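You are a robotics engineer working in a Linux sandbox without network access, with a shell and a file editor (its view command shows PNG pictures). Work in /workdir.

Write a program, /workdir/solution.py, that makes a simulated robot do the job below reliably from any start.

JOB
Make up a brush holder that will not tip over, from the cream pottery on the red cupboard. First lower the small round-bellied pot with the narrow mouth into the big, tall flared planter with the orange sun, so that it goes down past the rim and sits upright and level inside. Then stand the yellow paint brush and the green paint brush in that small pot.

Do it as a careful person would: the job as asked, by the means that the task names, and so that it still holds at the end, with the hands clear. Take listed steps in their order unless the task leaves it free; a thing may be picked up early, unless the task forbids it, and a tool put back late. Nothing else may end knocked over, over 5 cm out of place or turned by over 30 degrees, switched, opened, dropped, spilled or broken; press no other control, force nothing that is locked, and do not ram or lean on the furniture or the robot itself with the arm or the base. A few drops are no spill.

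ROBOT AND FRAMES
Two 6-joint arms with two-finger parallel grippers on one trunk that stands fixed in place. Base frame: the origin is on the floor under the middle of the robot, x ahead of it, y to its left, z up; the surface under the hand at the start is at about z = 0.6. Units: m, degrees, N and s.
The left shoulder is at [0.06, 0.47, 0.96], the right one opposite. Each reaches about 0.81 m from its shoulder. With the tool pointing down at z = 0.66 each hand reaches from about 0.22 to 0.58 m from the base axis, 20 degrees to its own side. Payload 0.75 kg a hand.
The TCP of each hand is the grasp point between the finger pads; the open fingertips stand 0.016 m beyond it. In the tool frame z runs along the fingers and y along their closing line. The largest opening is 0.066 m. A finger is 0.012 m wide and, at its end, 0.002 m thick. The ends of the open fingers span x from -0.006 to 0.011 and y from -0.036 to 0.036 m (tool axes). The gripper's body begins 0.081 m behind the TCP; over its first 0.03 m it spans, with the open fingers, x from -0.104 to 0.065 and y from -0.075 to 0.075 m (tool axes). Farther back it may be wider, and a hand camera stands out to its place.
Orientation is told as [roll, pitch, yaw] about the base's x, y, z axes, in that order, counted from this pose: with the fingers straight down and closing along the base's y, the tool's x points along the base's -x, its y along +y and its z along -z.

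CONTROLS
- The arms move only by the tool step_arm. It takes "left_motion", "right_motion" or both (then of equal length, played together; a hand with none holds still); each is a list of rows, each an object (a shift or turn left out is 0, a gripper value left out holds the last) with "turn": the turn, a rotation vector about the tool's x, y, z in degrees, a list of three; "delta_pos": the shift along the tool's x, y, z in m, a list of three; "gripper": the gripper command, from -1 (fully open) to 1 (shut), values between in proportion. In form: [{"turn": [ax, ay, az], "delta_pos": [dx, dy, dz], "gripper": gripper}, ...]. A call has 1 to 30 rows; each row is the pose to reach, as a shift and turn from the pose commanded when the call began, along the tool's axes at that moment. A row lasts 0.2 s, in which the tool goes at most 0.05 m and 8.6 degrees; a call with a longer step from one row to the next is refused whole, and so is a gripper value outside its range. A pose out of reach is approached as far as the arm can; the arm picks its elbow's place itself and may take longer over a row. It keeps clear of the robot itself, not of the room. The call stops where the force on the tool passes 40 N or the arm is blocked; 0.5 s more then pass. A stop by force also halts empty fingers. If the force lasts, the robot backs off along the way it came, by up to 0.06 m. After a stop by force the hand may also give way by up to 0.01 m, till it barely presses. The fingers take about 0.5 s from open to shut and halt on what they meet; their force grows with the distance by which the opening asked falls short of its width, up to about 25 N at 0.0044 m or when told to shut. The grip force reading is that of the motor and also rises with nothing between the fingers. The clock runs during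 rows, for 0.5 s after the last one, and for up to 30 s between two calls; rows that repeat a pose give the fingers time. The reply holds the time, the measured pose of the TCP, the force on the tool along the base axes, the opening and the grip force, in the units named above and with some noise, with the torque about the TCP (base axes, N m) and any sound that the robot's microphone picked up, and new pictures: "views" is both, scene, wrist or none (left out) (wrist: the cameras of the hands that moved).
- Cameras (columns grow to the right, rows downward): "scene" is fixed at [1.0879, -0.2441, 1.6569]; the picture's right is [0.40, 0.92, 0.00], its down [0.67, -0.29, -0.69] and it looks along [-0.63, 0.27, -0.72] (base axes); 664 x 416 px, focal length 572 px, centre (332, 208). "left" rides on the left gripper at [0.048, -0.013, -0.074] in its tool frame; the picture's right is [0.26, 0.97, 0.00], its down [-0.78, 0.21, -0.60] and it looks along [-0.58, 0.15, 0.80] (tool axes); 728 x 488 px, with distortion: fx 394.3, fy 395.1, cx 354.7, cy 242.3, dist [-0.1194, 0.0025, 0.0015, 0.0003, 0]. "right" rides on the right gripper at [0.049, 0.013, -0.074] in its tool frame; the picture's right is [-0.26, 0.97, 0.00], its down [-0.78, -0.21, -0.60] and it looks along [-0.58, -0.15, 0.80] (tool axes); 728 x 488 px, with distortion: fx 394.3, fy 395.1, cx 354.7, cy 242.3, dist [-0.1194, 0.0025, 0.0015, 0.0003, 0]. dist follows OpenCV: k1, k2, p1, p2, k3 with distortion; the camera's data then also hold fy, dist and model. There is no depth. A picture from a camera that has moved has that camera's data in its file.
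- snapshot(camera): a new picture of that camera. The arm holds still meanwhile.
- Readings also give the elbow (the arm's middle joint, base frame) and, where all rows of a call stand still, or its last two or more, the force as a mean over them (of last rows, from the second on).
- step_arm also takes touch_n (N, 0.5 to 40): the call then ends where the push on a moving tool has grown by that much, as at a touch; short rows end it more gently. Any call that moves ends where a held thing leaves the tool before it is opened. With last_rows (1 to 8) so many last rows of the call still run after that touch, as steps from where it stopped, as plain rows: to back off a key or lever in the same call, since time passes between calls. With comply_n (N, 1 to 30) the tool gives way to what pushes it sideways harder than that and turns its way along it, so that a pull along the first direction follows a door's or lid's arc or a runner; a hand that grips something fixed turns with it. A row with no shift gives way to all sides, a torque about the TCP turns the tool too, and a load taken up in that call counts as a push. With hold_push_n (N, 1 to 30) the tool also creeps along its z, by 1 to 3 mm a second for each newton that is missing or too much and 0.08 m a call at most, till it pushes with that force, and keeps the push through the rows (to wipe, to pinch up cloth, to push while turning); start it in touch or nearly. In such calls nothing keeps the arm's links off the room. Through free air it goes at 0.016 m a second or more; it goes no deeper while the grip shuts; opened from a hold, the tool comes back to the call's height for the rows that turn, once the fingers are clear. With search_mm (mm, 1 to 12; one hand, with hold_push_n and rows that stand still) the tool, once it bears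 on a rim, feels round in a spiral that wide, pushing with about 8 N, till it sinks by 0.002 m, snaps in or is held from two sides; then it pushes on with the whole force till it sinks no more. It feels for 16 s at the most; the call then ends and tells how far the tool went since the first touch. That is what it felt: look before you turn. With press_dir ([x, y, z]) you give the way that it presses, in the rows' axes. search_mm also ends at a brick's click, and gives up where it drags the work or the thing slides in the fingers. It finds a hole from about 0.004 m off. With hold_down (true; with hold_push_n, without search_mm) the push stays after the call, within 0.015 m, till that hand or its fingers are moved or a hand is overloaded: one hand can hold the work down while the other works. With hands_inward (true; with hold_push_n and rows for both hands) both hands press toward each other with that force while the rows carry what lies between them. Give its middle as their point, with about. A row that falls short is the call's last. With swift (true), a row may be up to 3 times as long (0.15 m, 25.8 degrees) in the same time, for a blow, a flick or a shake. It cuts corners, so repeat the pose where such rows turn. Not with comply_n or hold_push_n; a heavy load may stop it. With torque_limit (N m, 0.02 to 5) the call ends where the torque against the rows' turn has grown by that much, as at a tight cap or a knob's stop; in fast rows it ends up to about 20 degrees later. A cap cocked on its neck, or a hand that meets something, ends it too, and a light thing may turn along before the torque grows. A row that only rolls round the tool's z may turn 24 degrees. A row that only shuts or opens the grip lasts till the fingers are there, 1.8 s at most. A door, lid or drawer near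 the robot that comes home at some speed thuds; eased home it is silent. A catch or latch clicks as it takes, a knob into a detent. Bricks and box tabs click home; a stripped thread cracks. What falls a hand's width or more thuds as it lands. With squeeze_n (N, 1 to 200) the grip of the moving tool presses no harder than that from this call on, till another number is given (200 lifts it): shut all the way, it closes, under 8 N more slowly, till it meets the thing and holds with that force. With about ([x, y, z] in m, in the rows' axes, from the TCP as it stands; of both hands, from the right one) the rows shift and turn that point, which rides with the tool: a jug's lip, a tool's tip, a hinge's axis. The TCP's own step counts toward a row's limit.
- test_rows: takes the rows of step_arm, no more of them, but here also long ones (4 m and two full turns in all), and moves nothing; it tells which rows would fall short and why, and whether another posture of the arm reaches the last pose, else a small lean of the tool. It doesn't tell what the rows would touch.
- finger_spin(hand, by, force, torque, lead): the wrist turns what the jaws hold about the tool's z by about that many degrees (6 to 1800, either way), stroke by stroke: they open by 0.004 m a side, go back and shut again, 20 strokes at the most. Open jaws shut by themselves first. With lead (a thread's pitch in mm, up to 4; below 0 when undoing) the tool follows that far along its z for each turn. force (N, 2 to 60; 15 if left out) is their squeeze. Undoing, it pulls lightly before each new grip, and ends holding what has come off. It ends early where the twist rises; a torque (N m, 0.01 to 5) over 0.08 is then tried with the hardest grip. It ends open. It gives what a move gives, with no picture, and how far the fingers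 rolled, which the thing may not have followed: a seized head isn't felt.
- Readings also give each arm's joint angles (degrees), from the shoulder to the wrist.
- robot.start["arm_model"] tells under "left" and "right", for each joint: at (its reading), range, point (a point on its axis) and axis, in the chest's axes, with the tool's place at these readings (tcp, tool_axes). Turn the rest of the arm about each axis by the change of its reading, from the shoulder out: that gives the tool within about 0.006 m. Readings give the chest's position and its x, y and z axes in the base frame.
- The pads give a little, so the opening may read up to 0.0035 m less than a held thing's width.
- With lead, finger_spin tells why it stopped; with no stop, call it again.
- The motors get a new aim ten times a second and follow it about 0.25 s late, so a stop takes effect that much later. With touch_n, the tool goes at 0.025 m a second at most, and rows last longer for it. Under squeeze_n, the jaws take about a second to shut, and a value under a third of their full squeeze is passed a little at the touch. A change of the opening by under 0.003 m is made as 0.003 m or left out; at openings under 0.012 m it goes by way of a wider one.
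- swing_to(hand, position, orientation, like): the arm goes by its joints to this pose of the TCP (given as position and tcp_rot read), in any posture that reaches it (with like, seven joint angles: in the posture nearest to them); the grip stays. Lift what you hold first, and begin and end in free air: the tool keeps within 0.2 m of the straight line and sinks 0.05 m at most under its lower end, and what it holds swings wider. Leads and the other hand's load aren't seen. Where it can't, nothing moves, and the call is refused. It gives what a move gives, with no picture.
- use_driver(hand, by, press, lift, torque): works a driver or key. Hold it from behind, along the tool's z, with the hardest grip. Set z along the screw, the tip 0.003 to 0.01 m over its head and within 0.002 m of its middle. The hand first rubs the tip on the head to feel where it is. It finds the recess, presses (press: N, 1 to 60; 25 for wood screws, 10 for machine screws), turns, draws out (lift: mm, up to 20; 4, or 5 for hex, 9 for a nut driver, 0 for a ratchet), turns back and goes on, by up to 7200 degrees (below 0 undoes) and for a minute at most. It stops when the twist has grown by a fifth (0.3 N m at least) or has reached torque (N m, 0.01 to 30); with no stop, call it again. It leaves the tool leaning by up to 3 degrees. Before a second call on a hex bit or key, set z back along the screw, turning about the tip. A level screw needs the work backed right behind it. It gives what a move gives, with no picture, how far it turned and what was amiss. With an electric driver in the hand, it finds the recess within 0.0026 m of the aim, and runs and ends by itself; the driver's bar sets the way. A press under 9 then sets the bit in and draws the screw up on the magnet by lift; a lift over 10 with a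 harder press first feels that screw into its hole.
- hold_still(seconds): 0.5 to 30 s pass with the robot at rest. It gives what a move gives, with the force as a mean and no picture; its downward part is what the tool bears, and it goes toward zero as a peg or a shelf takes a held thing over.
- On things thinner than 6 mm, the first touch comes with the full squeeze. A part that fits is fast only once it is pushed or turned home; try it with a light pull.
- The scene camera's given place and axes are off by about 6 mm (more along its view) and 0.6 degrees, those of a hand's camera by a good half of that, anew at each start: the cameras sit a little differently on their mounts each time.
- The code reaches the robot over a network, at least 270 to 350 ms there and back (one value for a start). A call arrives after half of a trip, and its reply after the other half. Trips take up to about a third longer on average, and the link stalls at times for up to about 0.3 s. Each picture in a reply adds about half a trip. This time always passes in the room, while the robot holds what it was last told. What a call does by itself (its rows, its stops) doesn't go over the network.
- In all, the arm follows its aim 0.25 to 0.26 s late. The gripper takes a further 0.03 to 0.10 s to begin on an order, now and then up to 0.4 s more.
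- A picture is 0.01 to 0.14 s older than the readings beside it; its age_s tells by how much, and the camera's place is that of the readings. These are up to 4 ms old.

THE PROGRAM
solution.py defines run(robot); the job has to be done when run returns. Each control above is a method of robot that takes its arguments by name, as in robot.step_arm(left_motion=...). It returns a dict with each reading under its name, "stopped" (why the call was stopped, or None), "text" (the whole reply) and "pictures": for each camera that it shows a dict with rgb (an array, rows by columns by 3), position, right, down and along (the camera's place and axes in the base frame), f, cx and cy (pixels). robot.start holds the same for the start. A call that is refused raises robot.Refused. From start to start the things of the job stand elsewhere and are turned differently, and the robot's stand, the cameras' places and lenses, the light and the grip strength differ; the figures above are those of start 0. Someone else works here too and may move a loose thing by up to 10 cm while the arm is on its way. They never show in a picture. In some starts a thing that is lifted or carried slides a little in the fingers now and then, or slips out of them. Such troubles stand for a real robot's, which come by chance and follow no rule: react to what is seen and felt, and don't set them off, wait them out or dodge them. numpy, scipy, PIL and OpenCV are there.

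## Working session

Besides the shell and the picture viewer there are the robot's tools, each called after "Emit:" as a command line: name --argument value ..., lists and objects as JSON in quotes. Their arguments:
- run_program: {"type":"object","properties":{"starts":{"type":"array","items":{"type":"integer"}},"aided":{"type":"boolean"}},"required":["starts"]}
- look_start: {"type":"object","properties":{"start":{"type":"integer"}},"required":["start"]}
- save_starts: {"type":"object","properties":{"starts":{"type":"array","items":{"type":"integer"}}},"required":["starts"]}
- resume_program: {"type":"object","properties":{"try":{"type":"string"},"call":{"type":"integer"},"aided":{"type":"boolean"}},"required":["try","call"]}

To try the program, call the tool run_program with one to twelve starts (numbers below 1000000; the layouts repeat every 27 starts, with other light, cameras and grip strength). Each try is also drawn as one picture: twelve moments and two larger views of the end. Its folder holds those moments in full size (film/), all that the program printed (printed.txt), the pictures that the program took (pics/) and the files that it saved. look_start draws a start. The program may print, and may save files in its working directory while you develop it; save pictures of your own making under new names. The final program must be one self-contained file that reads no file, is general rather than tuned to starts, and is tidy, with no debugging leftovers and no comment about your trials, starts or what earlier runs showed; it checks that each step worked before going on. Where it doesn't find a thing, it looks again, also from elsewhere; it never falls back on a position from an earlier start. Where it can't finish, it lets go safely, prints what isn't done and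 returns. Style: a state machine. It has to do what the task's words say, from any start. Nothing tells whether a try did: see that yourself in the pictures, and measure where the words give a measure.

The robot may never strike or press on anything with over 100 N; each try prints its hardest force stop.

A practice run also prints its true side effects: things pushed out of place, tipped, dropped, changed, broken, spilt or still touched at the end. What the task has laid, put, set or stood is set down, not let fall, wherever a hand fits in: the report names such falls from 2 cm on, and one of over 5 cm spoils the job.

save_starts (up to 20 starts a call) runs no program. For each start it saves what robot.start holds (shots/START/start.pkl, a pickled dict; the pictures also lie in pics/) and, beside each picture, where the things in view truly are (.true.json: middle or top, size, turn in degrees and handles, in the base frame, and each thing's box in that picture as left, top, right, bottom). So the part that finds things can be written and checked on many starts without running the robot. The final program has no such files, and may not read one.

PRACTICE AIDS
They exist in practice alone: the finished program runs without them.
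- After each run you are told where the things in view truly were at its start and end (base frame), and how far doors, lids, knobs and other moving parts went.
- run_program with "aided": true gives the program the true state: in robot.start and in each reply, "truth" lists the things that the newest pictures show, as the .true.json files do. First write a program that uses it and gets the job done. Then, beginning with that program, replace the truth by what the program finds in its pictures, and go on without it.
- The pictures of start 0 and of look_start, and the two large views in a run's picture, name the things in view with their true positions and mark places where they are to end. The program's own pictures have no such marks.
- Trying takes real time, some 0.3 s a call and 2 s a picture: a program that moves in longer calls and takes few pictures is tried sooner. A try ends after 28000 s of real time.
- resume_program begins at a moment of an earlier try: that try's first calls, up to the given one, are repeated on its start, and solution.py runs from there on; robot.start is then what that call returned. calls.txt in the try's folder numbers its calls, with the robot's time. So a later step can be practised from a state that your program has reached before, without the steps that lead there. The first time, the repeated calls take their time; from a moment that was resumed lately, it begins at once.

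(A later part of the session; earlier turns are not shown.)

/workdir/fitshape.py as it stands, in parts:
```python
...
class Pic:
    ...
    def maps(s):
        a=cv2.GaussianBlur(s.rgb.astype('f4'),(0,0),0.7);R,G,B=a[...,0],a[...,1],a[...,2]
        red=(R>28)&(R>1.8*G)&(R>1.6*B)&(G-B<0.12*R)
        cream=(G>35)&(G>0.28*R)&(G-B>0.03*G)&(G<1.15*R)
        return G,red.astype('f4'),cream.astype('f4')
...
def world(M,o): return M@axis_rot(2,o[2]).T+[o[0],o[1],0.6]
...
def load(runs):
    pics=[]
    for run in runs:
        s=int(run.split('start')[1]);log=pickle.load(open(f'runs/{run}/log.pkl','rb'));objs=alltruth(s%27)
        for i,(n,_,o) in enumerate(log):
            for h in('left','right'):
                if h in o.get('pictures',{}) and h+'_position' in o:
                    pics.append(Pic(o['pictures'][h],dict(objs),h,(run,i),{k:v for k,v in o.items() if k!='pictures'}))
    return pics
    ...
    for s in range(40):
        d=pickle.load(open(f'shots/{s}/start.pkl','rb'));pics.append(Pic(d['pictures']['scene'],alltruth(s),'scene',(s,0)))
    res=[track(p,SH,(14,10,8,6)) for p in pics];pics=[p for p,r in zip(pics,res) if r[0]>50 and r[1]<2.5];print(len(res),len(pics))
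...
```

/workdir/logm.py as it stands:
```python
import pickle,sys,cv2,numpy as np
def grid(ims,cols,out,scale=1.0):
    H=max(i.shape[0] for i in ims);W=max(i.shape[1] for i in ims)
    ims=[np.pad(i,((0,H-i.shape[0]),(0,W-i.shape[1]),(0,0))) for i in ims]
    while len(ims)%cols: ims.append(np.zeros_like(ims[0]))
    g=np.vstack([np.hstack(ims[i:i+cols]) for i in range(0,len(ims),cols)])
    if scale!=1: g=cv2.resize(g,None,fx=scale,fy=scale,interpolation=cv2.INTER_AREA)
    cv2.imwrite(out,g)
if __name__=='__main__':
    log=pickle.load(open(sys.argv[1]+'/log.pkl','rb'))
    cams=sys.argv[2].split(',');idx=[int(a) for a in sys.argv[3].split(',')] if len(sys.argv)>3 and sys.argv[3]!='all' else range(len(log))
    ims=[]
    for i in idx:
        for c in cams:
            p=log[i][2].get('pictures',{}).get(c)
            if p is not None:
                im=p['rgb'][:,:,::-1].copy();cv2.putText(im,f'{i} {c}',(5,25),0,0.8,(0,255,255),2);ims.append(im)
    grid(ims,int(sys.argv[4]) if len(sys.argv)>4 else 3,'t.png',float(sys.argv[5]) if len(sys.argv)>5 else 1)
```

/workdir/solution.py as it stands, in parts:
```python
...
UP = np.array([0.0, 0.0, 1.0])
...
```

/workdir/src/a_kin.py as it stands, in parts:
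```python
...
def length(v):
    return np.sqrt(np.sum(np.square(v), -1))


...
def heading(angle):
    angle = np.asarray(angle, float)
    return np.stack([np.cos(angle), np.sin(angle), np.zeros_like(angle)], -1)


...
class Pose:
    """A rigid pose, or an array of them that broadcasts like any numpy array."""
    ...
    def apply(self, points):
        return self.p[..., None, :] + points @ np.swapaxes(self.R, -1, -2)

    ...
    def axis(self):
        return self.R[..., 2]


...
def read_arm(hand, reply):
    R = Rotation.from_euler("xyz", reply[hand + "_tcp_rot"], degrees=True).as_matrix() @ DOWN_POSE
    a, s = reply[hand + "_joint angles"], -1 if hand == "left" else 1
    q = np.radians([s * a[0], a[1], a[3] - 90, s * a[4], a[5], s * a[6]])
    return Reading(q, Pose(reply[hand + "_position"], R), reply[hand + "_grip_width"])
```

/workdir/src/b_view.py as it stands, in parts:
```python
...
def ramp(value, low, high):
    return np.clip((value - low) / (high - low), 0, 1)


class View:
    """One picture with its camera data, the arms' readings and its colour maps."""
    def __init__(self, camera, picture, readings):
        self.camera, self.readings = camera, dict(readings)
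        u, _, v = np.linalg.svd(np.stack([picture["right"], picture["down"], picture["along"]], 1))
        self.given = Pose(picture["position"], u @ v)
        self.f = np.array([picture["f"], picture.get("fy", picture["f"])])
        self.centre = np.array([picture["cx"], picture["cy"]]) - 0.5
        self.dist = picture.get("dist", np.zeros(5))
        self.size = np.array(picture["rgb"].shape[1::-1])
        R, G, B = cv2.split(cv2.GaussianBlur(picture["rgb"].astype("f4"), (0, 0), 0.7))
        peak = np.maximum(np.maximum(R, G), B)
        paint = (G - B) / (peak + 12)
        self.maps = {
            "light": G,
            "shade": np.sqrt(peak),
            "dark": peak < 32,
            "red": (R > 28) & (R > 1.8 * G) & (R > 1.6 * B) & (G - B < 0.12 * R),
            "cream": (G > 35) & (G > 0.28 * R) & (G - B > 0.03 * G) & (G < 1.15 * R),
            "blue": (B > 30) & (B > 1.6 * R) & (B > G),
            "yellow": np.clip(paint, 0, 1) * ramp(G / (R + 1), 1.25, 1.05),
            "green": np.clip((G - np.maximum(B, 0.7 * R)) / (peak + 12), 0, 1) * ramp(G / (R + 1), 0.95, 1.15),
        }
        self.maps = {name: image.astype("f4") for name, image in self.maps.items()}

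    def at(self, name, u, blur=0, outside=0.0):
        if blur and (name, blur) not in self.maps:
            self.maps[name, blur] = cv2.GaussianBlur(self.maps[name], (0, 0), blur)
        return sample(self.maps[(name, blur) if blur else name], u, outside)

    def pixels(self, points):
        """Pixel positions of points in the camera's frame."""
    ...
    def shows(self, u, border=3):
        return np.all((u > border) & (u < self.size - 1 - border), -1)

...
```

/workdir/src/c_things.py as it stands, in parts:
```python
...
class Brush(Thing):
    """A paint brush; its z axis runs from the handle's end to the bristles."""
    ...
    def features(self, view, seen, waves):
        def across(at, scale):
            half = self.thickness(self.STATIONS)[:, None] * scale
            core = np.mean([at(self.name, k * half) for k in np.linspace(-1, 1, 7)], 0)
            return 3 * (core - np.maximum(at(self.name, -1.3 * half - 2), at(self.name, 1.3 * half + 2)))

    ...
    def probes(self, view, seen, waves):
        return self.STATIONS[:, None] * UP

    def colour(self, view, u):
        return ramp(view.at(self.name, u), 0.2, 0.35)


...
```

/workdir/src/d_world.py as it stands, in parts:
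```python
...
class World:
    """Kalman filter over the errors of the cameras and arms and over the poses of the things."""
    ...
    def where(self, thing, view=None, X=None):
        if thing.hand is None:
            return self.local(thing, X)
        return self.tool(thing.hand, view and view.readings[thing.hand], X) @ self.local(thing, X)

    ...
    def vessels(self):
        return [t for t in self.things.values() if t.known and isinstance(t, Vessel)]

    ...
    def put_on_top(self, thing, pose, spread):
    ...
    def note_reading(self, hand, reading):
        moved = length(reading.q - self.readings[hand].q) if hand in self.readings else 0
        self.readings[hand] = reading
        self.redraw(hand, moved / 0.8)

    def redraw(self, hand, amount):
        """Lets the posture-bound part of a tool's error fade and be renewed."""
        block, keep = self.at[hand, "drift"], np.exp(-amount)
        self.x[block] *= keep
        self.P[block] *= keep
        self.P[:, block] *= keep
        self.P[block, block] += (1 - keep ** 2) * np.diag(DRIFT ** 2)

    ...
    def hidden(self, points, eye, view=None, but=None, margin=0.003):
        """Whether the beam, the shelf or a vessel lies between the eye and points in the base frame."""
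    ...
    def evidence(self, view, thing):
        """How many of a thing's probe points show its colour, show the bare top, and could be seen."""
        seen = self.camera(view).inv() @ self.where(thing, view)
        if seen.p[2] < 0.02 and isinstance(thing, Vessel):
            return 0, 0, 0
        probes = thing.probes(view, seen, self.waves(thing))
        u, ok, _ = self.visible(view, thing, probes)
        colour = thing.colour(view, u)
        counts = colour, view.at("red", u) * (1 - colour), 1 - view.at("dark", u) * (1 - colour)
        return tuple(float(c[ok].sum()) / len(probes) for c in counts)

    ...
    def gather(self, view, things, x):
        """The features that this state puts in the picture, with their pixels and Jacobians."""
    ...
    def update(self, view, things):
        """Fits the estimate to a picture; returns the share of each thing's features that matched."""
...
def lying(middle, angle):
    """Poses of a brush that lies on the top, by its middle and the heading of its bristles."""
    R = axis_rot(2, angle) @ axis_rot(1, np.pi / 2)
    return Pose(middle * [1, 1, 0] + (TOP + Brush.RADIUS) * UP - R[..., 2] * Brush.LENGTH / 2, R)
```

```bash
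cd /workdir; cat > src/e_find.py <<'EOF'


# ---------------------------------------------------------------- finding things

def top_points(step, z=TOP):
    """A grid over all of the level that the top can take up, as rows by columns by 3."""
    x, y = np.meshgrid(np.arange(0.05, 0.85, step), np.arange(-0.8, 0.8, step), indexing="ij")
    return np.stack([x, y, np.full_like(x, z)], -1)


def on_top(world, points, margin=0.0):
    depth = world.back[1] - points @ world.back[0]
    return (depth > margin) & (depth < TOP_DEPTH - margin)


def find_back(world, view):
    """The top's back edge, from the longest straight end of the red on the far side."""
    camera = world.camera(view)
    into, best = camera.inv(), (0, None, None)
    along = np.arange(-0.8, 0.8, 0.01)[:, None]
    for angle in np.arange(-70, 70.1, 1) * DEG:
        normal, offsets = heading(angle), np.arange(0.35, 0.8, 0.004)
        line = offsets[:, None, None] * normal + along * heading(angle + np.pi / 2) + TOP * UP
        u = view.pixels(into.apply(line))
        red, other = view.at("red", u), 1 - np.maximum(view.at("red", u, outside=1), view.at("dark", u))
        score = (red[:-9] * red[3:-6] * (1 - red[6:-3]) * (0.5 + 0.5 * other[9:]) * view.shows(u[9:])).sum(1)
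        if score.max() > best[0]:
            best = score.max(), normal, offsets[score.argmax()] + 0.018
    score, normal, offset = best
    if score < 15:
        return None
    behind = max(camera.p @ normal - offset, 0)
    return normal, offset + behind * (SHELF_Z[1] - TOP) / (camera.p[2] - TOP) + 0.005 * (behind > 0)


def vessel_scores(view, into, vessel, spots):
    """How well the vessel's silhouette fits the picture when it stands at each of the spots."""
    ways = heading(np.arange(32) * np.pi / 16)[:, :2]
    ahead = into.apply(spots[:, None] + vessel.rings[:11:2, ::2].reshape(-1, 3))
    u = view.pixels(ahead)
    centre = u.mean(1, keepdims=True)
    support = ((u - centre) @ ways.T).max(1)
    radius = (support[:, None] / np.maximum(ways @ ways.T, 1e-3)).min(2)[..., None]
    slack = 1.2 + 0.003 * view.f[0] / np.maximum(ahead[:, :, 2:].mean(1, keepdims=True), 0.03)
    inner, outer, middle = (centre + r * ways for r in (radius - slack, radius + slack, radius / 2))
    cream, beyond = view.at("cream", inner), view.at("red", outer)
    warm_in, warm_out = view.at("yellow", inner, 1), view.at("yellow", outer, 1, outside=1)
    paler = ramp(warm_in - 1.5 * warm_out, 0, 0.05) * (1 - view.at("dark", outer))
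    score = cream * np.maximum(beyond, 0.6 * paler) - 0.3 * cream * view.at("cream", outer) * (1 - paler)
    score = (score - 1.5 * view.at("red", inner) - view.at("red", middle)).mean(1)
    blue = view.at("blue", middle).mean(1)
    return score + (ramp(blue, 0.05, 0.25) - 0.8 if vessel.name == "cup" else -2 * blue)


def find_vessels(world, view, wanted):
    """Poses for those of the wanted vessels that the picture shows standing on the top."""
    camera = world.camera(view)
    into, spots = camera.inv(), top_points(0.006).reshape(-1, 3)
    spots = spots[on_top(world, spots, 0.01)]
    spots = spots[into.apply(spots)[:, 2] > 0.1]
    nearby = np.c_[np.transpose(grid(*[np.arange(-4, 5, 2) / 1000] * 2)), np.zeros(25)]
    options = []
    for vessel in wanted:
        body = spots + 0.6 * vessel.height * UP
        u = view.pixels(into.apply(body))
        likely = spots[view.at("blue" if vessel.name == "cup" else "cream", u, 3) > 0.3]
        scores = vessel_scores(view, into, vessel, likely) if len(likely) else np.zeros(0)
        while len(scores) and scores.max() > 0.1:
            spot = likely[scores.argmax()]
            fine = vessel_scores(view, into, vessel, spot + nearby)
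            options.append((fine.max(), vessel, spot + nearby[fine.argmax()]))
            scores[length(likely - spot) < 0.04] = 0
    taken = [(v, world.where(v, view).p) for v in world.vessels()]
    found = {}
    for score, vessel, spot in sorted(options, key=lambda option: -option[0]):
        clear = all(length((spot - p)[:2]) > 0.75 * (vessel.radius + other.radius) for other, p in taken)
        if score > 0.42 and vessel not in found and clear:
            found[vessel] = Pose(spot, np.eye(3))
            taken.append((vessel, spot))
    return found


def find_brush(world, view, brush):
    """The pose of a brush that the picture shows lying on the top, or None."""
    camera = world.camera(view)
    into, points = camera.inv(), top_points(0.002, TOP + Brush.RADIUS)
    ahead = into.apply(points)
    u = view.pixels(ahead)
    paint = view.at(brush.name, u).astype("f4")
    ridge = cv2.morphologyEx(paint, cv2.MORPH_TOPHAT, np.ones((11, 11), "u1"))
    red_near = cv2.blur(view.at("red", u).astype("f4"), (13, 13))
    mask = (ridge > 0.2) & (paint > 0.3) & (red_near > 0.2) & (ahead[..., 2] > 0.03) & on_top(world, points, -0.03)
    count, labels = cv2.connectedComponents(cv2.dilate(mask.astype("u1"), np.ones((3, 3), "u1")))
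    s = np.arange(-0.02, 0.2, 0.004)
    handle, head = (s > 0.002) & (s < Brush.HANDLE - 0.002), (s > Brush.HANDLE + 0.002) & (s < Brush.LENGTH - 0.008)
    outside = (s < -0.002) | (s > Brush.LENGTH + 0.002)
    best = 14, None
    for label in range(1, count):
        part = points[mask & (labels == label)]
        if len(part) < 12:
            continue
        centre = part.mean(0)
        line = np.linalg.svd(part - centre, full_matrices=False)[2][0]
        for way in (line, -line):
            starts = centre - np.arange(0, Brush.HANDLE, 0.002)[:, None] * way
            trace = starts[:, None] + s[:, None] * way
            on, left, right = (view.pixels(into.apply(trace + k * np.cross(UP, way))) for k in (0, 0.012, -0.012))
            plain = ~world.hidden(trace.reshape(-1, 3), camera.p, view).reshape(trace.shape[:2]) & view.shows(on)
            colour = ramp(view.at(brush.name, on) - np.maximum(view.at(brush.name, left), view.at(brush.name, right)),
                          0.1, 0.3)
            red = view.at("red", on) * (1 - colour)
            flanked = np.minimum(view.at("red", left), view.at("red", right))
            score = handle * (colour - red) + head * (0.6 * flanked * (1 - red) - 0.3 * red - 1.5 * colour) \
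                + outside * (0.3 * red - colour)
            score = (score * plain).sum(1)
            if score.max() > best[0]:
                best = score.max(), lying(starts[score.argmax()] + way * Brush.LENGTH / 2, np.arctan2(way[1], way[0]))
    return best[1]


def observe(world, view):
    """Takes in a picture: refines what is known, drops what has gone and finds what is missing."""
    if view.camera != "scene":
        world.redraw(view.camera, 0.1)
        if view.readings[view.camera].width > 0.02:
            world.update(view, [world.fingers[view.camera]])
    elif world.back is None:
        world.back = find_back(world, view)
    before = world.x.copy(), world.P.copy()

    def fit(fresh):
        world.x, world.P = before[0].copy(), before[1].copy()
        for thing, pose in fresh.items():
            world.put_on_top(thing, pose, 0.01)
        return world.update(view, [t for t in world.things.values() if t.known])

    matched, gone = fit({}), []
    for thing in world.things.values():
        if thing.known and thing.hand is None:
            colour, bare, _ = world.evidence(view, thing)
            if bare > 0.12 and bare > 0.2 * colour:
                gone.append(thing)
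    for thing in gone:
        thing.pose = None
    if gone:
        matched = fit({})
    missing = [t for t in world.things.values() if not t.known]
    if missing and world.back is not None:
        fresh = find_vessels(world, view, [t for t in missing if isinstance(t, Vessel)])
        fresh.update({t: find_brush(world, view, t) for t in missing if isinstance(t, Brush)})
        fresh = {thing: pose for thing, pose in fresh.items() if pose is not None}
        if fresh:
            matched = fit(fresh)
    return matched
EOF
cat > lib.py <<'EOF'
"""dev helpers: load the sources as one module, truth, overlays"""
import glob,pickle,json,sys,time
import numpy as np,cv2
np.set_printoptions(suppress=True,linewidth=200,precision=3)
exec(compile(''.join(open(f).read() for f in sorted(glob.glob('/workdir/src/[a-y]_*.py'))),'/workdir/all.py','exec'))
open('/workdir/all.py','w').write(''.join(open(f).read() for f in sorted(glob.glob('/workdir/src/[a-y]_*.py'))))
from logm import grid as montage
NAMES={'pot':'sun pinch pot','planter':'sun planter','bowl':'sun bowl','cup':'doodled cup'}
def truth(s):
    out={};br=[]
    for s2 in (s,s+27,s-27):
      for c in('scene','left','right'):
        try: th=json.load(open(f'/workdir/shots/{s2}/pics/000_{c}.true.json'))['things']
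        except FileNotFoundError: continue
        for t in th:
            for n,k in NAMES.items():
                if t['name']==k and n not in out: out[n]=np.array(t.get('centre',t.get('top')))
            if t['name']=='paint brush' and not any(length(np.array(t['centre'])-b[0])<.01 for b in br): br.append((np.array(t['centre']),np.radians(t['yaw'])))
            if t['name']=='key bunch':
                n=heading(np.radians(t['yaw']+70));out['back']=(n,n@np.array(t['centre'])+.283);out['keys']=np.array(t['centre'])
    br.sort(key=lambda b:b[0]@out['back'][0] if 'back' in out else b[0][0]+b[0][1])
    for n,b in zip(('yellow','green'),br): out[n]=b
    return out
def overlay(world,view,rgb):
    im=(255*(rgb[:,:,::-1]/255.)**.75).astype('u1').copy()
    things=[t for t in world.things.values() if t.known]
    if view.camera!='scene': things.append(world.fingers[view.camera])
    for thing,f,u,ok,scale,J in world.gather(view,things,world.x):
        for p,o in zip(u,ok):
            if o: cv2.circle(im,(int(round(p[0]*8)),int(round(p[1]*8))),8 if len(u)>2 else 20,(255,255,0) if thing.name in('pot','yellow') else (255,0,255) if thing.name=='green' else (0,255,0),-1 if len(u)>2 else 1,cv2.LINE_AA,3)
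    return im
def errors(world,T):
    o={}
    for n,t in world.things.items():
        if n not in T: continue
        if not t.known: o[n]=None;continue
        P=world.where(t)
        if isinstance(t,Vessel): o[n]=np.round(1e3*(P.p-T[n])[:2]).astype(int).tolist()
        else: o[n]=np.round(np.r_[1e3*(P.p+.09*P.axis-T[n][0])[:2],(np.degrees(np.arctan2(P.axis[1],P.axis[0])-T[n][1])+180)%360-180]).astype(int).tolist()
    return o
EOF
cat > t_scene.py <<'EOF'
from lib import *
ims=[]
for s in (range(40) if len(sys.argv)<2 else map(int,sys.argv[1].split(','))):
    d=pickle.load(open(f'shots/{s}/start.pkl','rb'));T=truth(s);w=World();t0=time.time()
    for h in HANDS:w.note_reading(h,read_arm(h,d))
    v=View('scene',d['pictures']['scene'],w.readings);observe(w,v)
    b=w.back
    be=None if b is None or 'back' not in T else (round(float(np.degrees(np.arctan2(b[0][1],b[0][0])-np.arctan2(T['back'][0][1],T['back'][0][0])))),round(1e3*float((b[1]-b[0]@T['green'][0])-(T['back'][1]-T['back'][0]@T['green'][0]))))
    print(s,be,*[f'{k}{e}'.replace(' ','') for k,e in errors(w,T).items()],[n for n,t in w.things.items() if t.known and n not in T] or '','%.1fs'%(time.time()-t0))
    ims.append(overlay(w,v,d['pictures']['scene']['rgb']))
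montage(ims[:9],3,'t.png')
EOF
python3 t_scene.py
```

```text
0 (0, 8) pot[5,5] planter[7,4] bowl[4,4] cupNone yellow[10,4,-1] green[6,4,0]  1.2s
1 (0, 7) pot[4,-2] planter[6,-4] bowl[2,-1] yellow[7,-1,0] green[1,1,0]  1.0s
2 (-1, 15) pot[15,4] planter[16,3] bowl[14,3] cup[13,5] yellow[13,3,0] green[17,3,-1]  1.5s
3 (0, 6) pot[-1,-16] planter[0,-16] bowl[0,-17] cupNone yellow[0,-17,0] green[-2,-16,0]  1.1s
4 (-1, 20) pot[2,14] planter[2,17] bowl[0,13] cupNone yellow[1,14,-1] green[3,14,-1]  1.1s
5 (-1, 5) pot[8,1] planter[7,-3] bowl[8,4] cupNone yellow[10,2,0] green[7,-1,1]  1.1s
6 (0, 7) pot[10,-3] planter[13,-6] bowl[8,-4] cupNone yellow[12,-4,0] green[10,-4,-1]  1.1s
7 (-1, 3) pot[-2,-12] planter[-2,-9] bowl[1,-15] cup[0,-15] yellow[-2,-13,0] green[-4,-17,1]  1.4s
8 (0, 4) pot[2,6] planter[2,6] bowl[2,7] cupNone yellow[3,8,0] green[0,6,-1]  1.2s
9 (0, 4) pot[-2,-10] planter[-1,-11] bowl[-2,-13] cup[-4,-20] yellow[1,-8,0] green[-4,-18,-1]  1.3s
10 (-2, -2) pot[-11,4] planter[-9,2] bowl[-12,5] cup[-14,7] yellow[-10,5,0] green[35,4,-179]  1.2s
11 (2, 3) pot[-9,-4] planter[-5,-7] bowl[-8,-2] cup[-9,1] yellow[-5,-3,0] green[-12,-3,1]  1.1s
12 (-1, 2) pot[-8,11] planter[-8,12] bowl[-8,11] yellow[-8,11,0] green[-10,10,0]  1.5s
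13 (1, 10) pot[11,-5] planter[12,-10] bowl[10,-4] cupNone yellow[15,-7,0] green[11,-6,1]  1.2s
14 (1, 25) pot[3,10] planter[5,10] bowl[1,12] yellow[6,11,-1] green[2,15,-1]  1.2s
15 (0, 2) pot[0,2] planter[-1,0] yellow[3,1,0] green[3,-2,0] ['bowl'] 1.1s
16 (0, -14) pot[-6,-3] planter[-6,-4] bowl[-6,0] yellow[-4,-3,0] green[-10,-1,0]  1.3s
17 (0, -1) pot[-3,2] planter[-2,-2] bowl[-4,4] yellow[-2,2,0] green[-4,-1,0]  1.2s
18 (-1, 19) pot[8,18] planter[8,17] bowl[8,17] cup[7,19] yellow[8,16,-1] green[7,16,1]  1.5s
19 None pot[2,3] planter[2,1] yellow[4,2,0] green[-2,3,0] ['bowl', 'cup'] 1.3s
20 (0, -4) pot[1,15] planter[-1,12] bowl[1,17] yellow[3,13,0] green[-2,15,1] ['cup'] 1.1s
21 (0, 14) pot[12,8] bowl[13,9] cup[12,11] yellow[14,7,-1] green[9,11,179] ['planter'] 1.7s
22 (1, -1) pot[-2,-1] planter[-3,-4] bowl[-3,0] cup[-3,5] yellow[0,0,0] green[-6,2,1]  1.0s
23 (1, 0) pot[-1,-2] planter[-2,-4] bowl[0,0] cupNone yellow[2,1,1] green[-2,1,1]  1.2s
24 (1, 1) pot[-12,1] planter[-13,-1] bowl[-12,2] yellow[-11,1,0] green[-11,0,-1]  1.1s
25 (0, 0) pot[1,-1] planter[0,-1] bowl[3,0] cupNone yellow[5,-3,0] green[2,2,1]  1.2s
26 (-2, 15) pot[1,22] planter[3,23] bowl[0,20] yellow[1,24,-1] green[1,19,-2]  1.1s
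27 (0, 6) pot[-6,3] planter[-5,4] bowl[-7,4] cupNone yellow[-4,5,0] green[-5,2,0]  1.0s
28 (1, -2) pot[2,-13] planter[3,-17] bowl[1,-10] yellow[6,-12,0] green[-2,-9,0]  1.0s
29 (0, 30) pot[15,7] planter[17,6] bowl[12,6] cupNone yellow[14,9,-1] green[18,4,0]  0.9s
30 (-1, -4) pot[-11,-9] planter[-11,-10] bowl[-12,-10] cup[-14,-14] yellow[-11,-10,-1] green[-12,-10,0]  1.1s
31 (0, 10) pot[-9,11] planter[-9,12] bowl[-9,11] cupNone yellow[-7,11,0] green[-10,13,0]  1.1s
32 (-1, -12) pot[-13,-16] planter[-12,-17] bowl[-14,-18] cup[-17,-23] yellow[-12,-17,0] green[-14,-18,0]  1.3s
33 (0, 7) pot[5,-1] planter[7,-3] bowl[4,0] cupNone yellow[8,-3,0] green[6,-2,0]  1.0s
34 (-2, 1) pot[-5,-4] planter[-5,-6] bowl[-6,-4] cupNone yellow[-4,-2,0] green[-8,-6,179]  1.2s
35 (0, -8) pot[-8,-13] planter[-9,-15] bowlNone cupNone yellow[-6,-12,0] green[-17,1,179]  0.9s
36 (-1, 7) pot[1,-4] planter[1,-6] bowl[2,-4] cup[1,-13] yellow[3,-1,0] green[0,-6,-1]  1.1s
37 (0, 7) pot[9,9] planter[12,7] bowl[8,9] cup[7,12] yellow[7,10,-1] green[3,4,-179]  1.1s
38 (0, -6) pot[-11,0] planter[-8,-1] bowl[-11,2] cupNone yellow[-10,2,0] green[-10,0,0]  1.0s
39 (0, 2) pot[0,3] planter[1,0] bowl[-2,3] yellow[3,3,0] green[-1,1,0]  1.1s
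```

```bash
cd /workdir; cat > /tmp/crop.py <<'EOF'
import sys;sys.path.insert(0,'/workdir')
from lib import *
ims=[]
for s in (10,21,34,35,37,0):
    d=pickle.load(open(f'shots/{s}/start.pkl','rb'));T=truth(s);w=World()
    for h in HANDS:w.note_reading(h,read_arm(h,d))
    v=View('scene',d['pictures']['scene'],w.readings)
    u=v.pixels(v.given.inv().apply(T['green'][0][None]))[0].astype(int)
    c=lambda a:cv2.resize(np.pad(a,((50,50),(50,50),(0,0)))[u[1]:u[1]+100,u[0]:u[0]+100],None,fx=3.2,fy=3.2,interpolation=cv2.INTER_NEAREST)
    ims.append(np.vstack([c(d['pictures']['scene']['rgb'][:,:,::-1]),c((255*np.stack([v.maps['yellow'],v.maps['green'],v.maps['red']*.5],-1)).astype('u1'))]))
montage(ims,6,'t.png')
EOF
python3 /tmp/crop.py; cp t.png t2.png; python3 t_scene.py 35,0,3,4
```

```text
35 (0, -8) pot[-8,-13] planter[-9,-15] bowlNone cupNone yellow[-6,-12,0] green[-17,1,179]  1.0s
0 (0, 8) pot[5,5] planter[7,4] bowl[4,4] cupNone yellow[10,4,-1] green[6,4,0]  1.1s
3 (0, 6) pot[-1,-16] planter[0,-16] bowl[0,-17] cupNone yellow[0,-17,0] green[-2,-16,0]  1.0s
4 (-1, 20) pot[2,14] planter[2,17] bowl[0,13] cupNone yellow[1,14,-1] green[3,14,-1]  1.1s
```

View /workdir/t2.png

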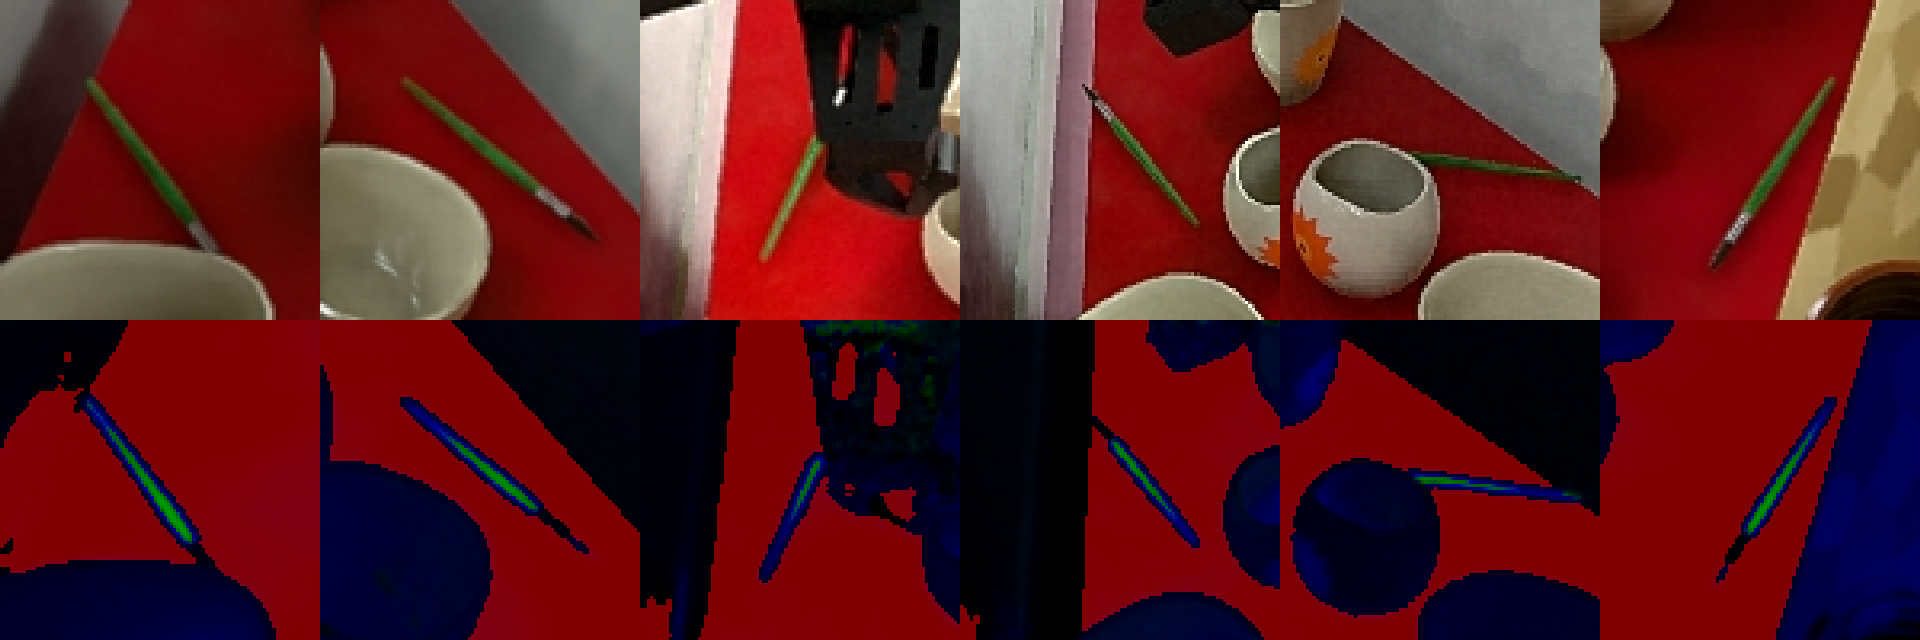

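View /workdir/t.png

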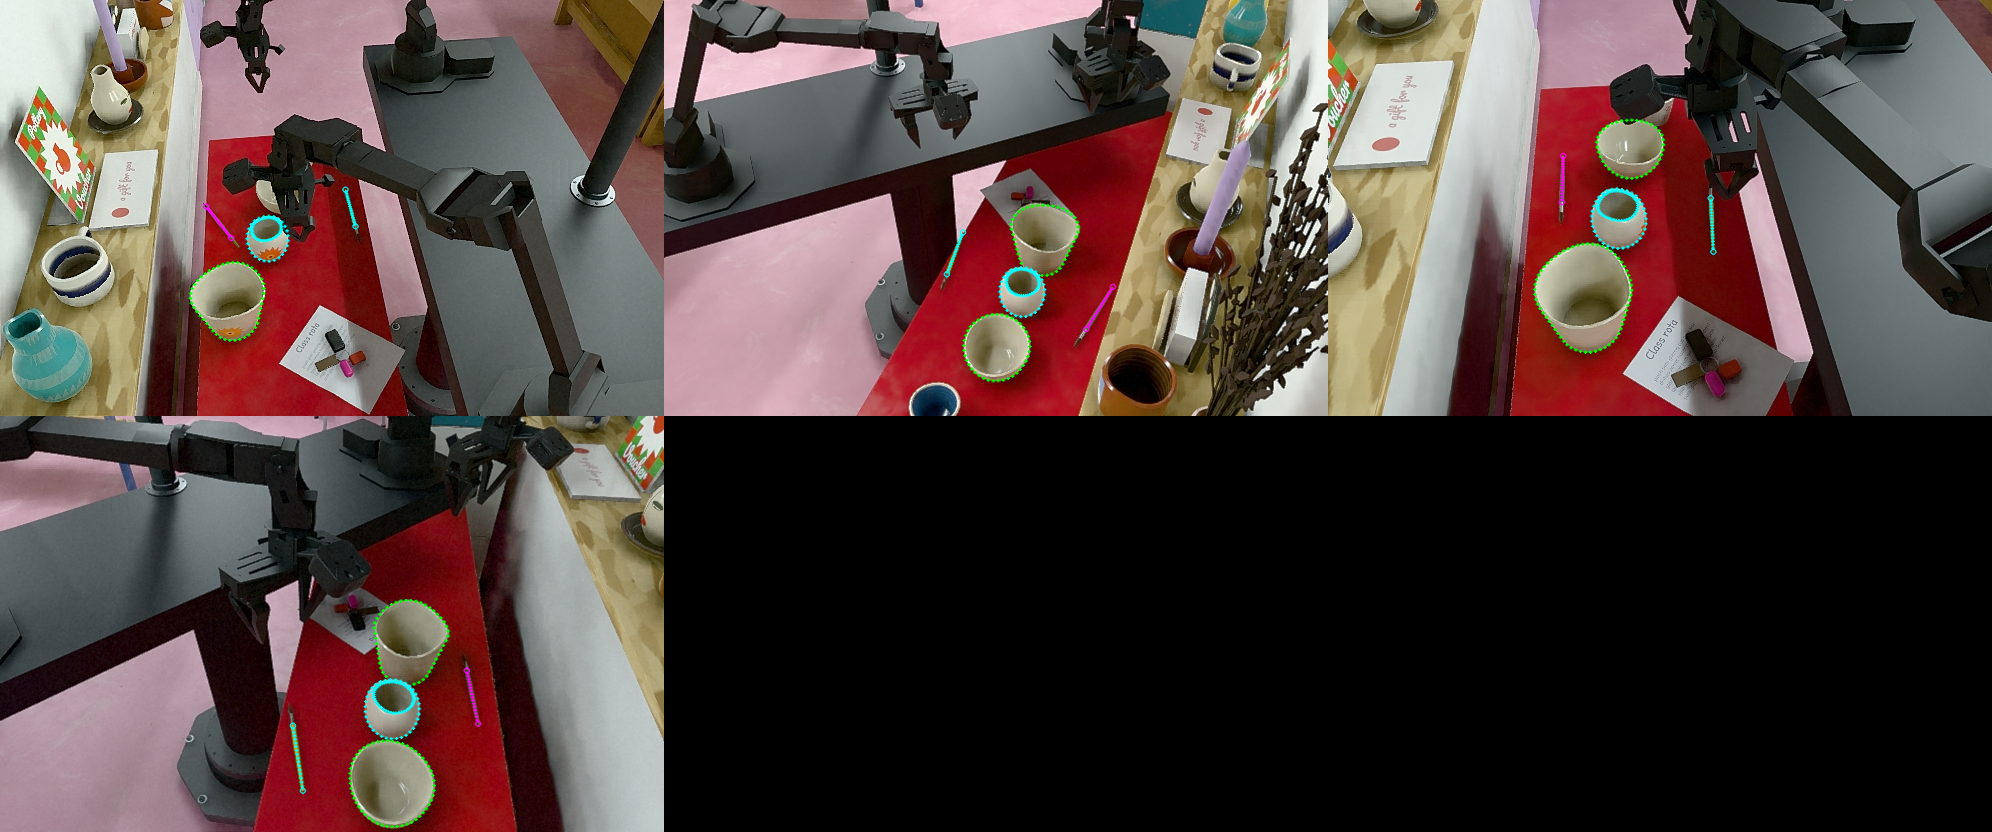

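```bash
cd /workdir; python3 - <<'EOF'
import re
def sub(f,a,b,c=1):
    s=open(f).read();assert a in s,(f,a);open(f,'w').write(s.replace(a,b) if c==0 else s.replace(a,b,c))
sub('src/b_view.py','''        paint = (G - B) / (peak + 12)
''','''        paint, greenness = np.clip((G - B) / (peak + 12), 0, 1), ramp(G / (R + 1), 1.0, 1.2)
''')
sub('src/b_view.py','''            "yellow": np.clip(paint, 0, 1) * ramp(G / (R + 1), 1.25, 1.05),
            "green": np.clip((G - np.maximum(B, 0.7 * R)) / (peak + 12), 0, 1) * ramp(G / (R + 1), 0.95, 1.15),
''','''            "paint": paint,
            "yellow": paint * (1 - greenness),
            "green": paint * greenness,
''')
s=open('src/c_things.py').read()
s=s.replace('at(self.name, ','at("paint", ').replace('view.at(self.name, u)','view.at("paint", u)')
s=s.replace('''        return self.STATIONS[:, None] * UP

    def colour''','''        return np.r_[self.STATIONS, np.linspace(0.138, 0.162, 5)][:, None] * UP

    def colour''')
open('src/c_things.py','w').write(s)
s=open('src/e_find.py').read()
s=s.replace('view.at("yellow", inner, 1), view.at("yellow", outer, 1, outside=1)','view.at("paint", inner, 1), view.at("paint", outer, 1, outside=1)')
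s=s.replace('view.at(brush.name, ','view.at("paint", ')
s=s.replace('''        part = points[mask & (labels == label)]
        if len(part) < 12:
            continue
''','''        member = mask & (labels == label)
        part = points[member]
        if len(part) < 12 or (np.mean(view.at("green", u[member]) > 0.25) > 0.1) != (brush.name == "green"):
            continue
''')
open('src/e_find.py','w').write(s)
sub('src/d_world.py','''        counts = colour, view.at("red", u) * (1 - colour), 1 - view.at("dark", u) * (1 - colour)''','''        counts = colour, ramp(view.at("red", u, 1.2), 0.8, 0.95), 1 - view.at("dark", u) * (1 - colour)''')
EOF
cat > ed.py <<'EOF'
def sub(f,a,b):
    f='/workdir/src/'+f+'.py' if '/' not in f and not f.endswith('.py') else f
    s=open(f).read();assert s.count(a)==1,(f,s.count(a),a);open(f,'w').write(s.replace(a,b))
EOF
python3 t_scene.py | cut -c1-150 | awk '{printf "%s ", $1; for(i=2;i<=NF;i++) if($i ~ /^(yellow|green|potN|planterN)/) printf "%s ", $i; printf "| "} NR%4==0{print ""}'
cat > t_log.py <<'EOF'
from lib import *
run=sys.argv[1];log=pickle.load(open(f'runs/{run}/log.pkl','rb'));T=truth(int(run.split('start')[1])%27);w=World();ims=[]
for i,(n,a,o) in enumerate(log):
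    for h in HANDS:
        if h+'_position' in o:w.note_reading(h,read_arm(h,o))
    for c in('scene','left','right'):
        if c not in o.get('pictures',{}):continue
        t0=time.time();v=View(c,o['pictures'][c],w.readings);m=observe(w,v)
        print(i,c[0],*[f'{k[:3]}{e}'.replace(' ','') for k,e in errors(w,T).items()],' '.join(f'{k[:3]}{a}/{b}' for k,(a,b) in m.items()),'%.1fs'%(time.time()-t0))
        im=overlay(w,v,o['pictures'][c]['rgb']);cv2.putText(im,str(i),(5,25),0,.8,(0,255,255),2);ims.append(im)
for h in HANDS:print(h,np.degrees(w.x[w.at[h,'joints']]),1e3*w.x[w.at[h,'mount']],1e3*w.x[w.at[h,'offset']])
idx=[int(a) for a in sys.argv[2].split(',')] if len(sys.argv)>2 else range(1,10)
montage([ims[i] for i in idx],3,'t.png',.9)
EOF
python3 t_log.py 004_start7
```

```text
0 yellow[10,4,-1] green[7,3,0] | 1 yellow[7,-1,0] green[3,-2,0] | 2 yellow[13,3,0] green[17,2,-1] | 3 yellow[0,-17,0] green[-2,-17,1] | 
4 yellow[1,13,-1] green[5,12,-1] | 5 yellow[10,2,0] green[7,2,0] | 6 yellow[11,-4,0] green[10,-4,0] | 7 yellow[-2,-13,0] green[-2,-11,0] | 
8 yellow[2,9,0] green[0,6,0] | 9 yellow[1,-8,0] green[-2,-11,0] | 10 yellow[-8,6,0] green[-9,4,1] | 11 yellow[-5,-2,0] green[-11,-5,1] | 
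12 yellow[-8,12,0] green[-11,10,0] | 13 yellow[16,-8,0] green[10,-6,1] | 14 yellow[6,11,-1] green[4,12,0] | 15 yellow[3,1,0] green[1,3,0] | 
16 yellow[-4,-3,0] green[-9,-4,0] | 17 yellow[-3,1,0] green[-5,-1,0] | 18 yellow[8,16,-1] green[8,15,-1] | 19 yellow[4,2,0] green[3,-2,1] | 
20 yellow[3,13,0] green[-1,17,0] | 21 yellow[14,7,-1] green[10,6,0] | 22 yellow[0,0,0] green[-4,0,1] | 23 yellow[2,2,0] green[-2,-1,0] | 
24 yellow[-11,1,0] green[-11,0,0] | 25 yellow[5,-4,0] green[2,0,1] | 26 yellow[1,24,-1] green[1,20,-1] | 27 yellow[-5,6,0] green[-5,3,0] | 
28 yellow[5,-12,0] green[0,-13,0] | 29 yellow[14,9,-1] green[18,4,0] | 30 yellow[-11,-10,-1] green[-12,-10,0] | 31 yellow[-7,11,0] green[-10,12,0] | 
32 yellow[-12,-18,0] green[-14,-18,0] | 33 yellow[7,-2,0] green[5,-1,0] | 34 yellow[-4,-4,0] green[-7,-3,0] | 35 yellow[-6,-12,0] green[-9,-12,0] | 
36 yellow[3,-1,0] green[0,-6,-1] | 37 yellow[7,9,-1] green[8,5,1] | 38 yellow[-10,2,0] green[-10,-1,0] | 39 yellow[2,4,0] green[-1,1,0] | 
0 s pot[-2,-12] pla[-2,-10] bow[0,-15] cup[-1,-14] yel[-2,-13,0] gre[-2,-11,0] pot77/85 pla46/71 bow27/31 cup8/23 yel18/18 gre18/18 1.5s
0 l pot[-2,-11] pla[-3,-9] bow[1,-13] cup[1,-14] yel[-1,-13,1] gre[-3,-10,1] pot25/27 pla67/104 bow14/14 gre18/18 0.5s
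0 r pot[-2,-9] pla[-3,-9] bow[0,-9] cup[0,-8] yel[-1,-10,0] gre[-3,-8,0] pot57/57 pla20/20 bow55/60 cup34/34 gre18/18 0.5s
2 l pot[-2,-6] pla[-3,-8] bow[-2,-6] cup[-1,-4] yel[-1,-8,0] gre[-4,-6,0] pot132/132 pla42/73 bow51/63 yel15/18 gre9/18 0.4s
6 l pot[-2,-6] pla[-3,-7] bow[-2,-6] cup[-1,-4] yel[-1,-6,0] gre[-4,-5,0] pot137/137 pla20/20 bow85/112 yel18/18 gre13/18 0.4s
7 l pot[58,5] pla[-2,-7] bow[-1,-6] cup[-1,-3] yel[0,-6,0] gre[-4,-5,0] pot103/149 pla11/22 bow66/98 cup3/57 yel0/18 gre2/2 1.4s
11 l pot[58,5] pla[-2,-6] bow[-2,-6] cup[-1,-3] yel[0,-6,0] gre[-4,-4,0] pot120/132 bow71/81 cup18/34 yel18/18 gre5/18 0.4s
12 l pot[58,6] pla[-2,-7] bow[-2,-6] cup[-1,-4] yel[0,-6,0] gre[-4,-4,0] pot114/145 pla6/42 bow98/130 cup24/55 gre16/16 0.5s
16 l pot[58,6] pla[-2,-6] bow[-2,-6] cup[-2,-4] yel[0,-5,0] gre[-4,-4,0] pot135/138 pla29/39 bow77/80 yel17/17 gre16/18 0.4s
17 l pot[58,6] pla[-1,-6] bow[-2,-5] cup[-1,-3] yel[0,-5,0] gre[-4,-3,0] pot110/123 pla16/27 bow37/58 cup1/26 yel18/18 gre10/10 0.2s
21 l pot[58,7] pla[-1,-5] bow[-2,-5] cup[-1,-3] yel[0,-4,0] gre[-4,-3,0] pot82/82 pla65/104 yel2/2 gre12/12 0.3s
22 l pot[58,8] pla[-1,-5] bow[-2,-4] cup[-2,-2] yel[0,-3,0] gre[-4,-2,0] pot97/107 pla58/110 bow22/66 cup0/39 yel5/18 gre7/7 0.2s
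26 l pot[58,8] pla[0,-5] bow[-2,-4] cup[-2,-2] yel[0,-3,0] gre[-3,-2,0] pot34/117 pla71/139 gre1/3 0.4s
27 l pot[59,8] pla[0,-5] bow[-1,-3] cup[-2,-2] yel[0,-3,0] gre[-3,-2,0] pot69/152 bow77/90 cup10/57 yel13/13 gre9/9 0.4s
31 l pot[59,8] pla[0,-5] bow[-1,-4] cup[-1,-3] yel[1,-3,0] gre[-3,-2,0] pot113/113 pla36/36 bow88/97 cup4/4 yel18/18 gre13/18 0.2s
32 l pot[59,8] pla[0,-4] bow[-1,-3] cup[-1,-2] yel[1,-2,0] gre[-3,-2,0] pot24/24 pla72/140 gre2/2 0.3s
36 l pot[59,8] pla[0,-4] bow[-2,-3] cup[-1,-2] yel[1,-2,0] gre[-3,-2,0] pot115/143 pla11/12 bow65/86 cup12/41 yel4/18 gre16/18 0.5s
39 s pot[59,8] pla[0,-4] bow[-2,-3] cup[-1,-2] yel[0,-2,0] gre[-3,-2,0] pot4/85 pla46/71 bow0/39 cup0/24 yel18/18 gre10/13 0.1s
40 r pot[58,7] pla[0,-5] bow[-2,-4] cup[-2,-3] yel[0,-3,0] gre[-4,-3,0] pot106/119 pla49/71 bow126/140 yel18/18 gre6/18 0.4s
44 r pot[58,7] pla[0,-5] bow[-3,-4] cup[-2,-3] yel[0,-3,0] gre[-4,-3,0] pot98/143 pla40/55 bow64/75 yel17/17 gre11/18 0.4s
45 r pot[59,7] pla[0,-5] bow[-2,-4] cup[-2,-3] yel[0,-3,0] gre[-3,-3,0] pot123/125 pla41/46 bow105/105 yel18/18 gre13/18 0.4s
49 r pot[59,7] pla[0,-5] bow[-2,-4] cup[-2,-3] yel[0,-3,0] gre[-3,-3,0] pot104/136 pla33/82 bow62/66 yel10/10 gre7/14 0.4s
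50 r pot[59,7] pla[0,-5] bow[-2,-4] cup[-2,-3] yel[0,-3,0] gre[-3,-3,0] pot137/146 bow72/132 cup8/9 yel18/18 gre8/18 0.4s
54 r pot[59,7] pla[0,-5] bow[-2,-4] cup[-2,-3] yel[0,-3,0] gre[-3,-3,0] pot117/117 pla40/80 bow124/139 yel18/18 gre7/18 0.2s
55 r pot[59,7] pla[0,-6] bow[-2,-4] cup[-2,-3] yel[1,-3,0] gre[-3,-3,0] pot103/144 pla30/117 bow69/79 yel12/16 gre3/3 0.4s
59 r pot[59,7] pla[0,-6] bow[-2,-5] cup[-2,-3] yel[0,-3,0] gre[-3,-3,0] pot102/161 bow53/96 cup1/36 yel9/18 gre1/1 0.4s
60 r pot[59,7] pla[0,-6] bow[-2,-5] cup[-2,-3] yel[0,-3,0] gre[-3,-4,0] pot69/69 bow136/140 cup25/70 yel9/9 gre6/18 0.4s
64 r pot[59,7] pla[0,-6] bow[-2,-5] cup[-2,-3] yel[1,-3,0] gre[-3,-3,0] pot93/169 pla0/48 bow60/63 yel11/18 gre18/18 0.5s
65 r pot[59,7] pla[0,-5] bow[-2,-4] cup[-2,-3] yel[1,-3,0] gre[-3,-3,0] pot93/122 pla32/81 bow105/140 yel18/18 gre3/11 0.2s
69 r pot[59,7] pla[1,-5] bow[-2,-4] cup[-2,-3] yel[1,-3,0] gre[-3,-3,0] pot112/153 pla26/107 bow15/41 yel2/9 0.4s
70 r pot[59,7] pla[0,-5] bow[-2,-4] cup[-2,-3] yel[1,-3,0] gre[-3,-3,0] pot125/147 pla22/22 bow140/140 yel18/18 gre5/18 0.4s
74 r pot[59,7] pla[0,-5] bow[-2,-4] cup[-2,-3] yel[1,-3,0] gre[-3,-3,0] pot130/134 pla0/89 bow61/123 cup10/45 yel18/18 gre18/18 0.5s
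77 s pot[59,7] pla[0,-5] bow[-2,-4] cup[-2,-3] yel[1,-3,0] gre[-3,-3,0] pot23/85 pla45/71 bow0/39 cup0/24 yel18/18 gre10/13 0.1s
left [-1.665 -0.242  0.55   1.724 -3.439  2.376] [-0.14   1.157  2.941 -5.328 -1.357 -2.764] [ 0.199 -1.109  1.419]
right [-0.393  0.587 -0.62  -0.525  1.58  -0.565] [-2.264 -2.694  1.91   2.705 -0.655 -3.317] [ 0.377 -0.383  2.208]
```

```bash
cd /workdir; python3 t_log.py 004_start7 1,2,5,10,11,12,17,24,25 | tail -2; python3 t_log.py 004_start3 | tail -4;  python3 t_log.py 003_start0 | tail -4; python3 t_log.py 004_start7 1,2,5,10,11,12,17,24,25 >/dev/null
```

```text
left [-1.665 -0.242  0.55   1.724 -3.439  2.376] [-0.14   1.157  2.941 -5.328 -1.357 -2.764] [ 0.199 -1.109  1.419]
right [-0.393  0.587 -0.62  -0.525  1.58  -0.565] [-2.264 -2.694  1.91   2.705 -0.655 -3.317] [ 0.377 -0.383  2.208]
60 r pot[-2,-5] pla[-1,-6] bow[-4,-5] cup[-3,-3] yel[0,-4,-1] gre[-4,-4,0] bow108/140 cup21/54 yel10/10 gre12/12 0.3s
64 r pot[-2,-5] pla[-1,-6] bow[-3,-5] cup[-3,-3] yel[0,-3,-1] gre[-4,-4,0] pot38/83 pla105/140 yel0/18 0.3s
left [ 0.213  0.34  -0.164 -2.14  -1.063 -1.266] [  2.567   0.233 -13.551   1.533   7.018  -8.321] [-1.005 -0.074  0.425]
right [-0.271 -0.022  0.321 -0.006  0.264 -3.217] [-1.541  0.002 -9.731 -4.223 -2.92  -2.489] [ 0.019 -0.553  2.271]
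16 r pot[-3,6] pla[-1,6] bow[-2,6] cup[-5,8] yel[1,7,-1] gre[-3,6,0] pot124/139 pla18/47 bow86/86 cup22/59 yel2/2 gre0/17 0.2s
18 r pot[-3,6] pla[-1,6] bow[-2,6] cup[-5,8] yel[1,7,-1] gre[-3,6,0] pot124/139 pla17/47 bow86/86 cup23/59 yel2/2 gre0/17 0.2s
left [ 0.719 -0.038  0.309 -0.184  1.331 -8.493] [-1.547  3.934 -2.528  4.865  0.454  2.346] [ 0.724 -0.341  0.632]
right [ 0.677  0.271  0.359 -0.787 -1.348 -0.026] [-1.038  0.385  7.241 -0.23  -1.936 -0.85 ] [-0.893  0.68   1.461]
```

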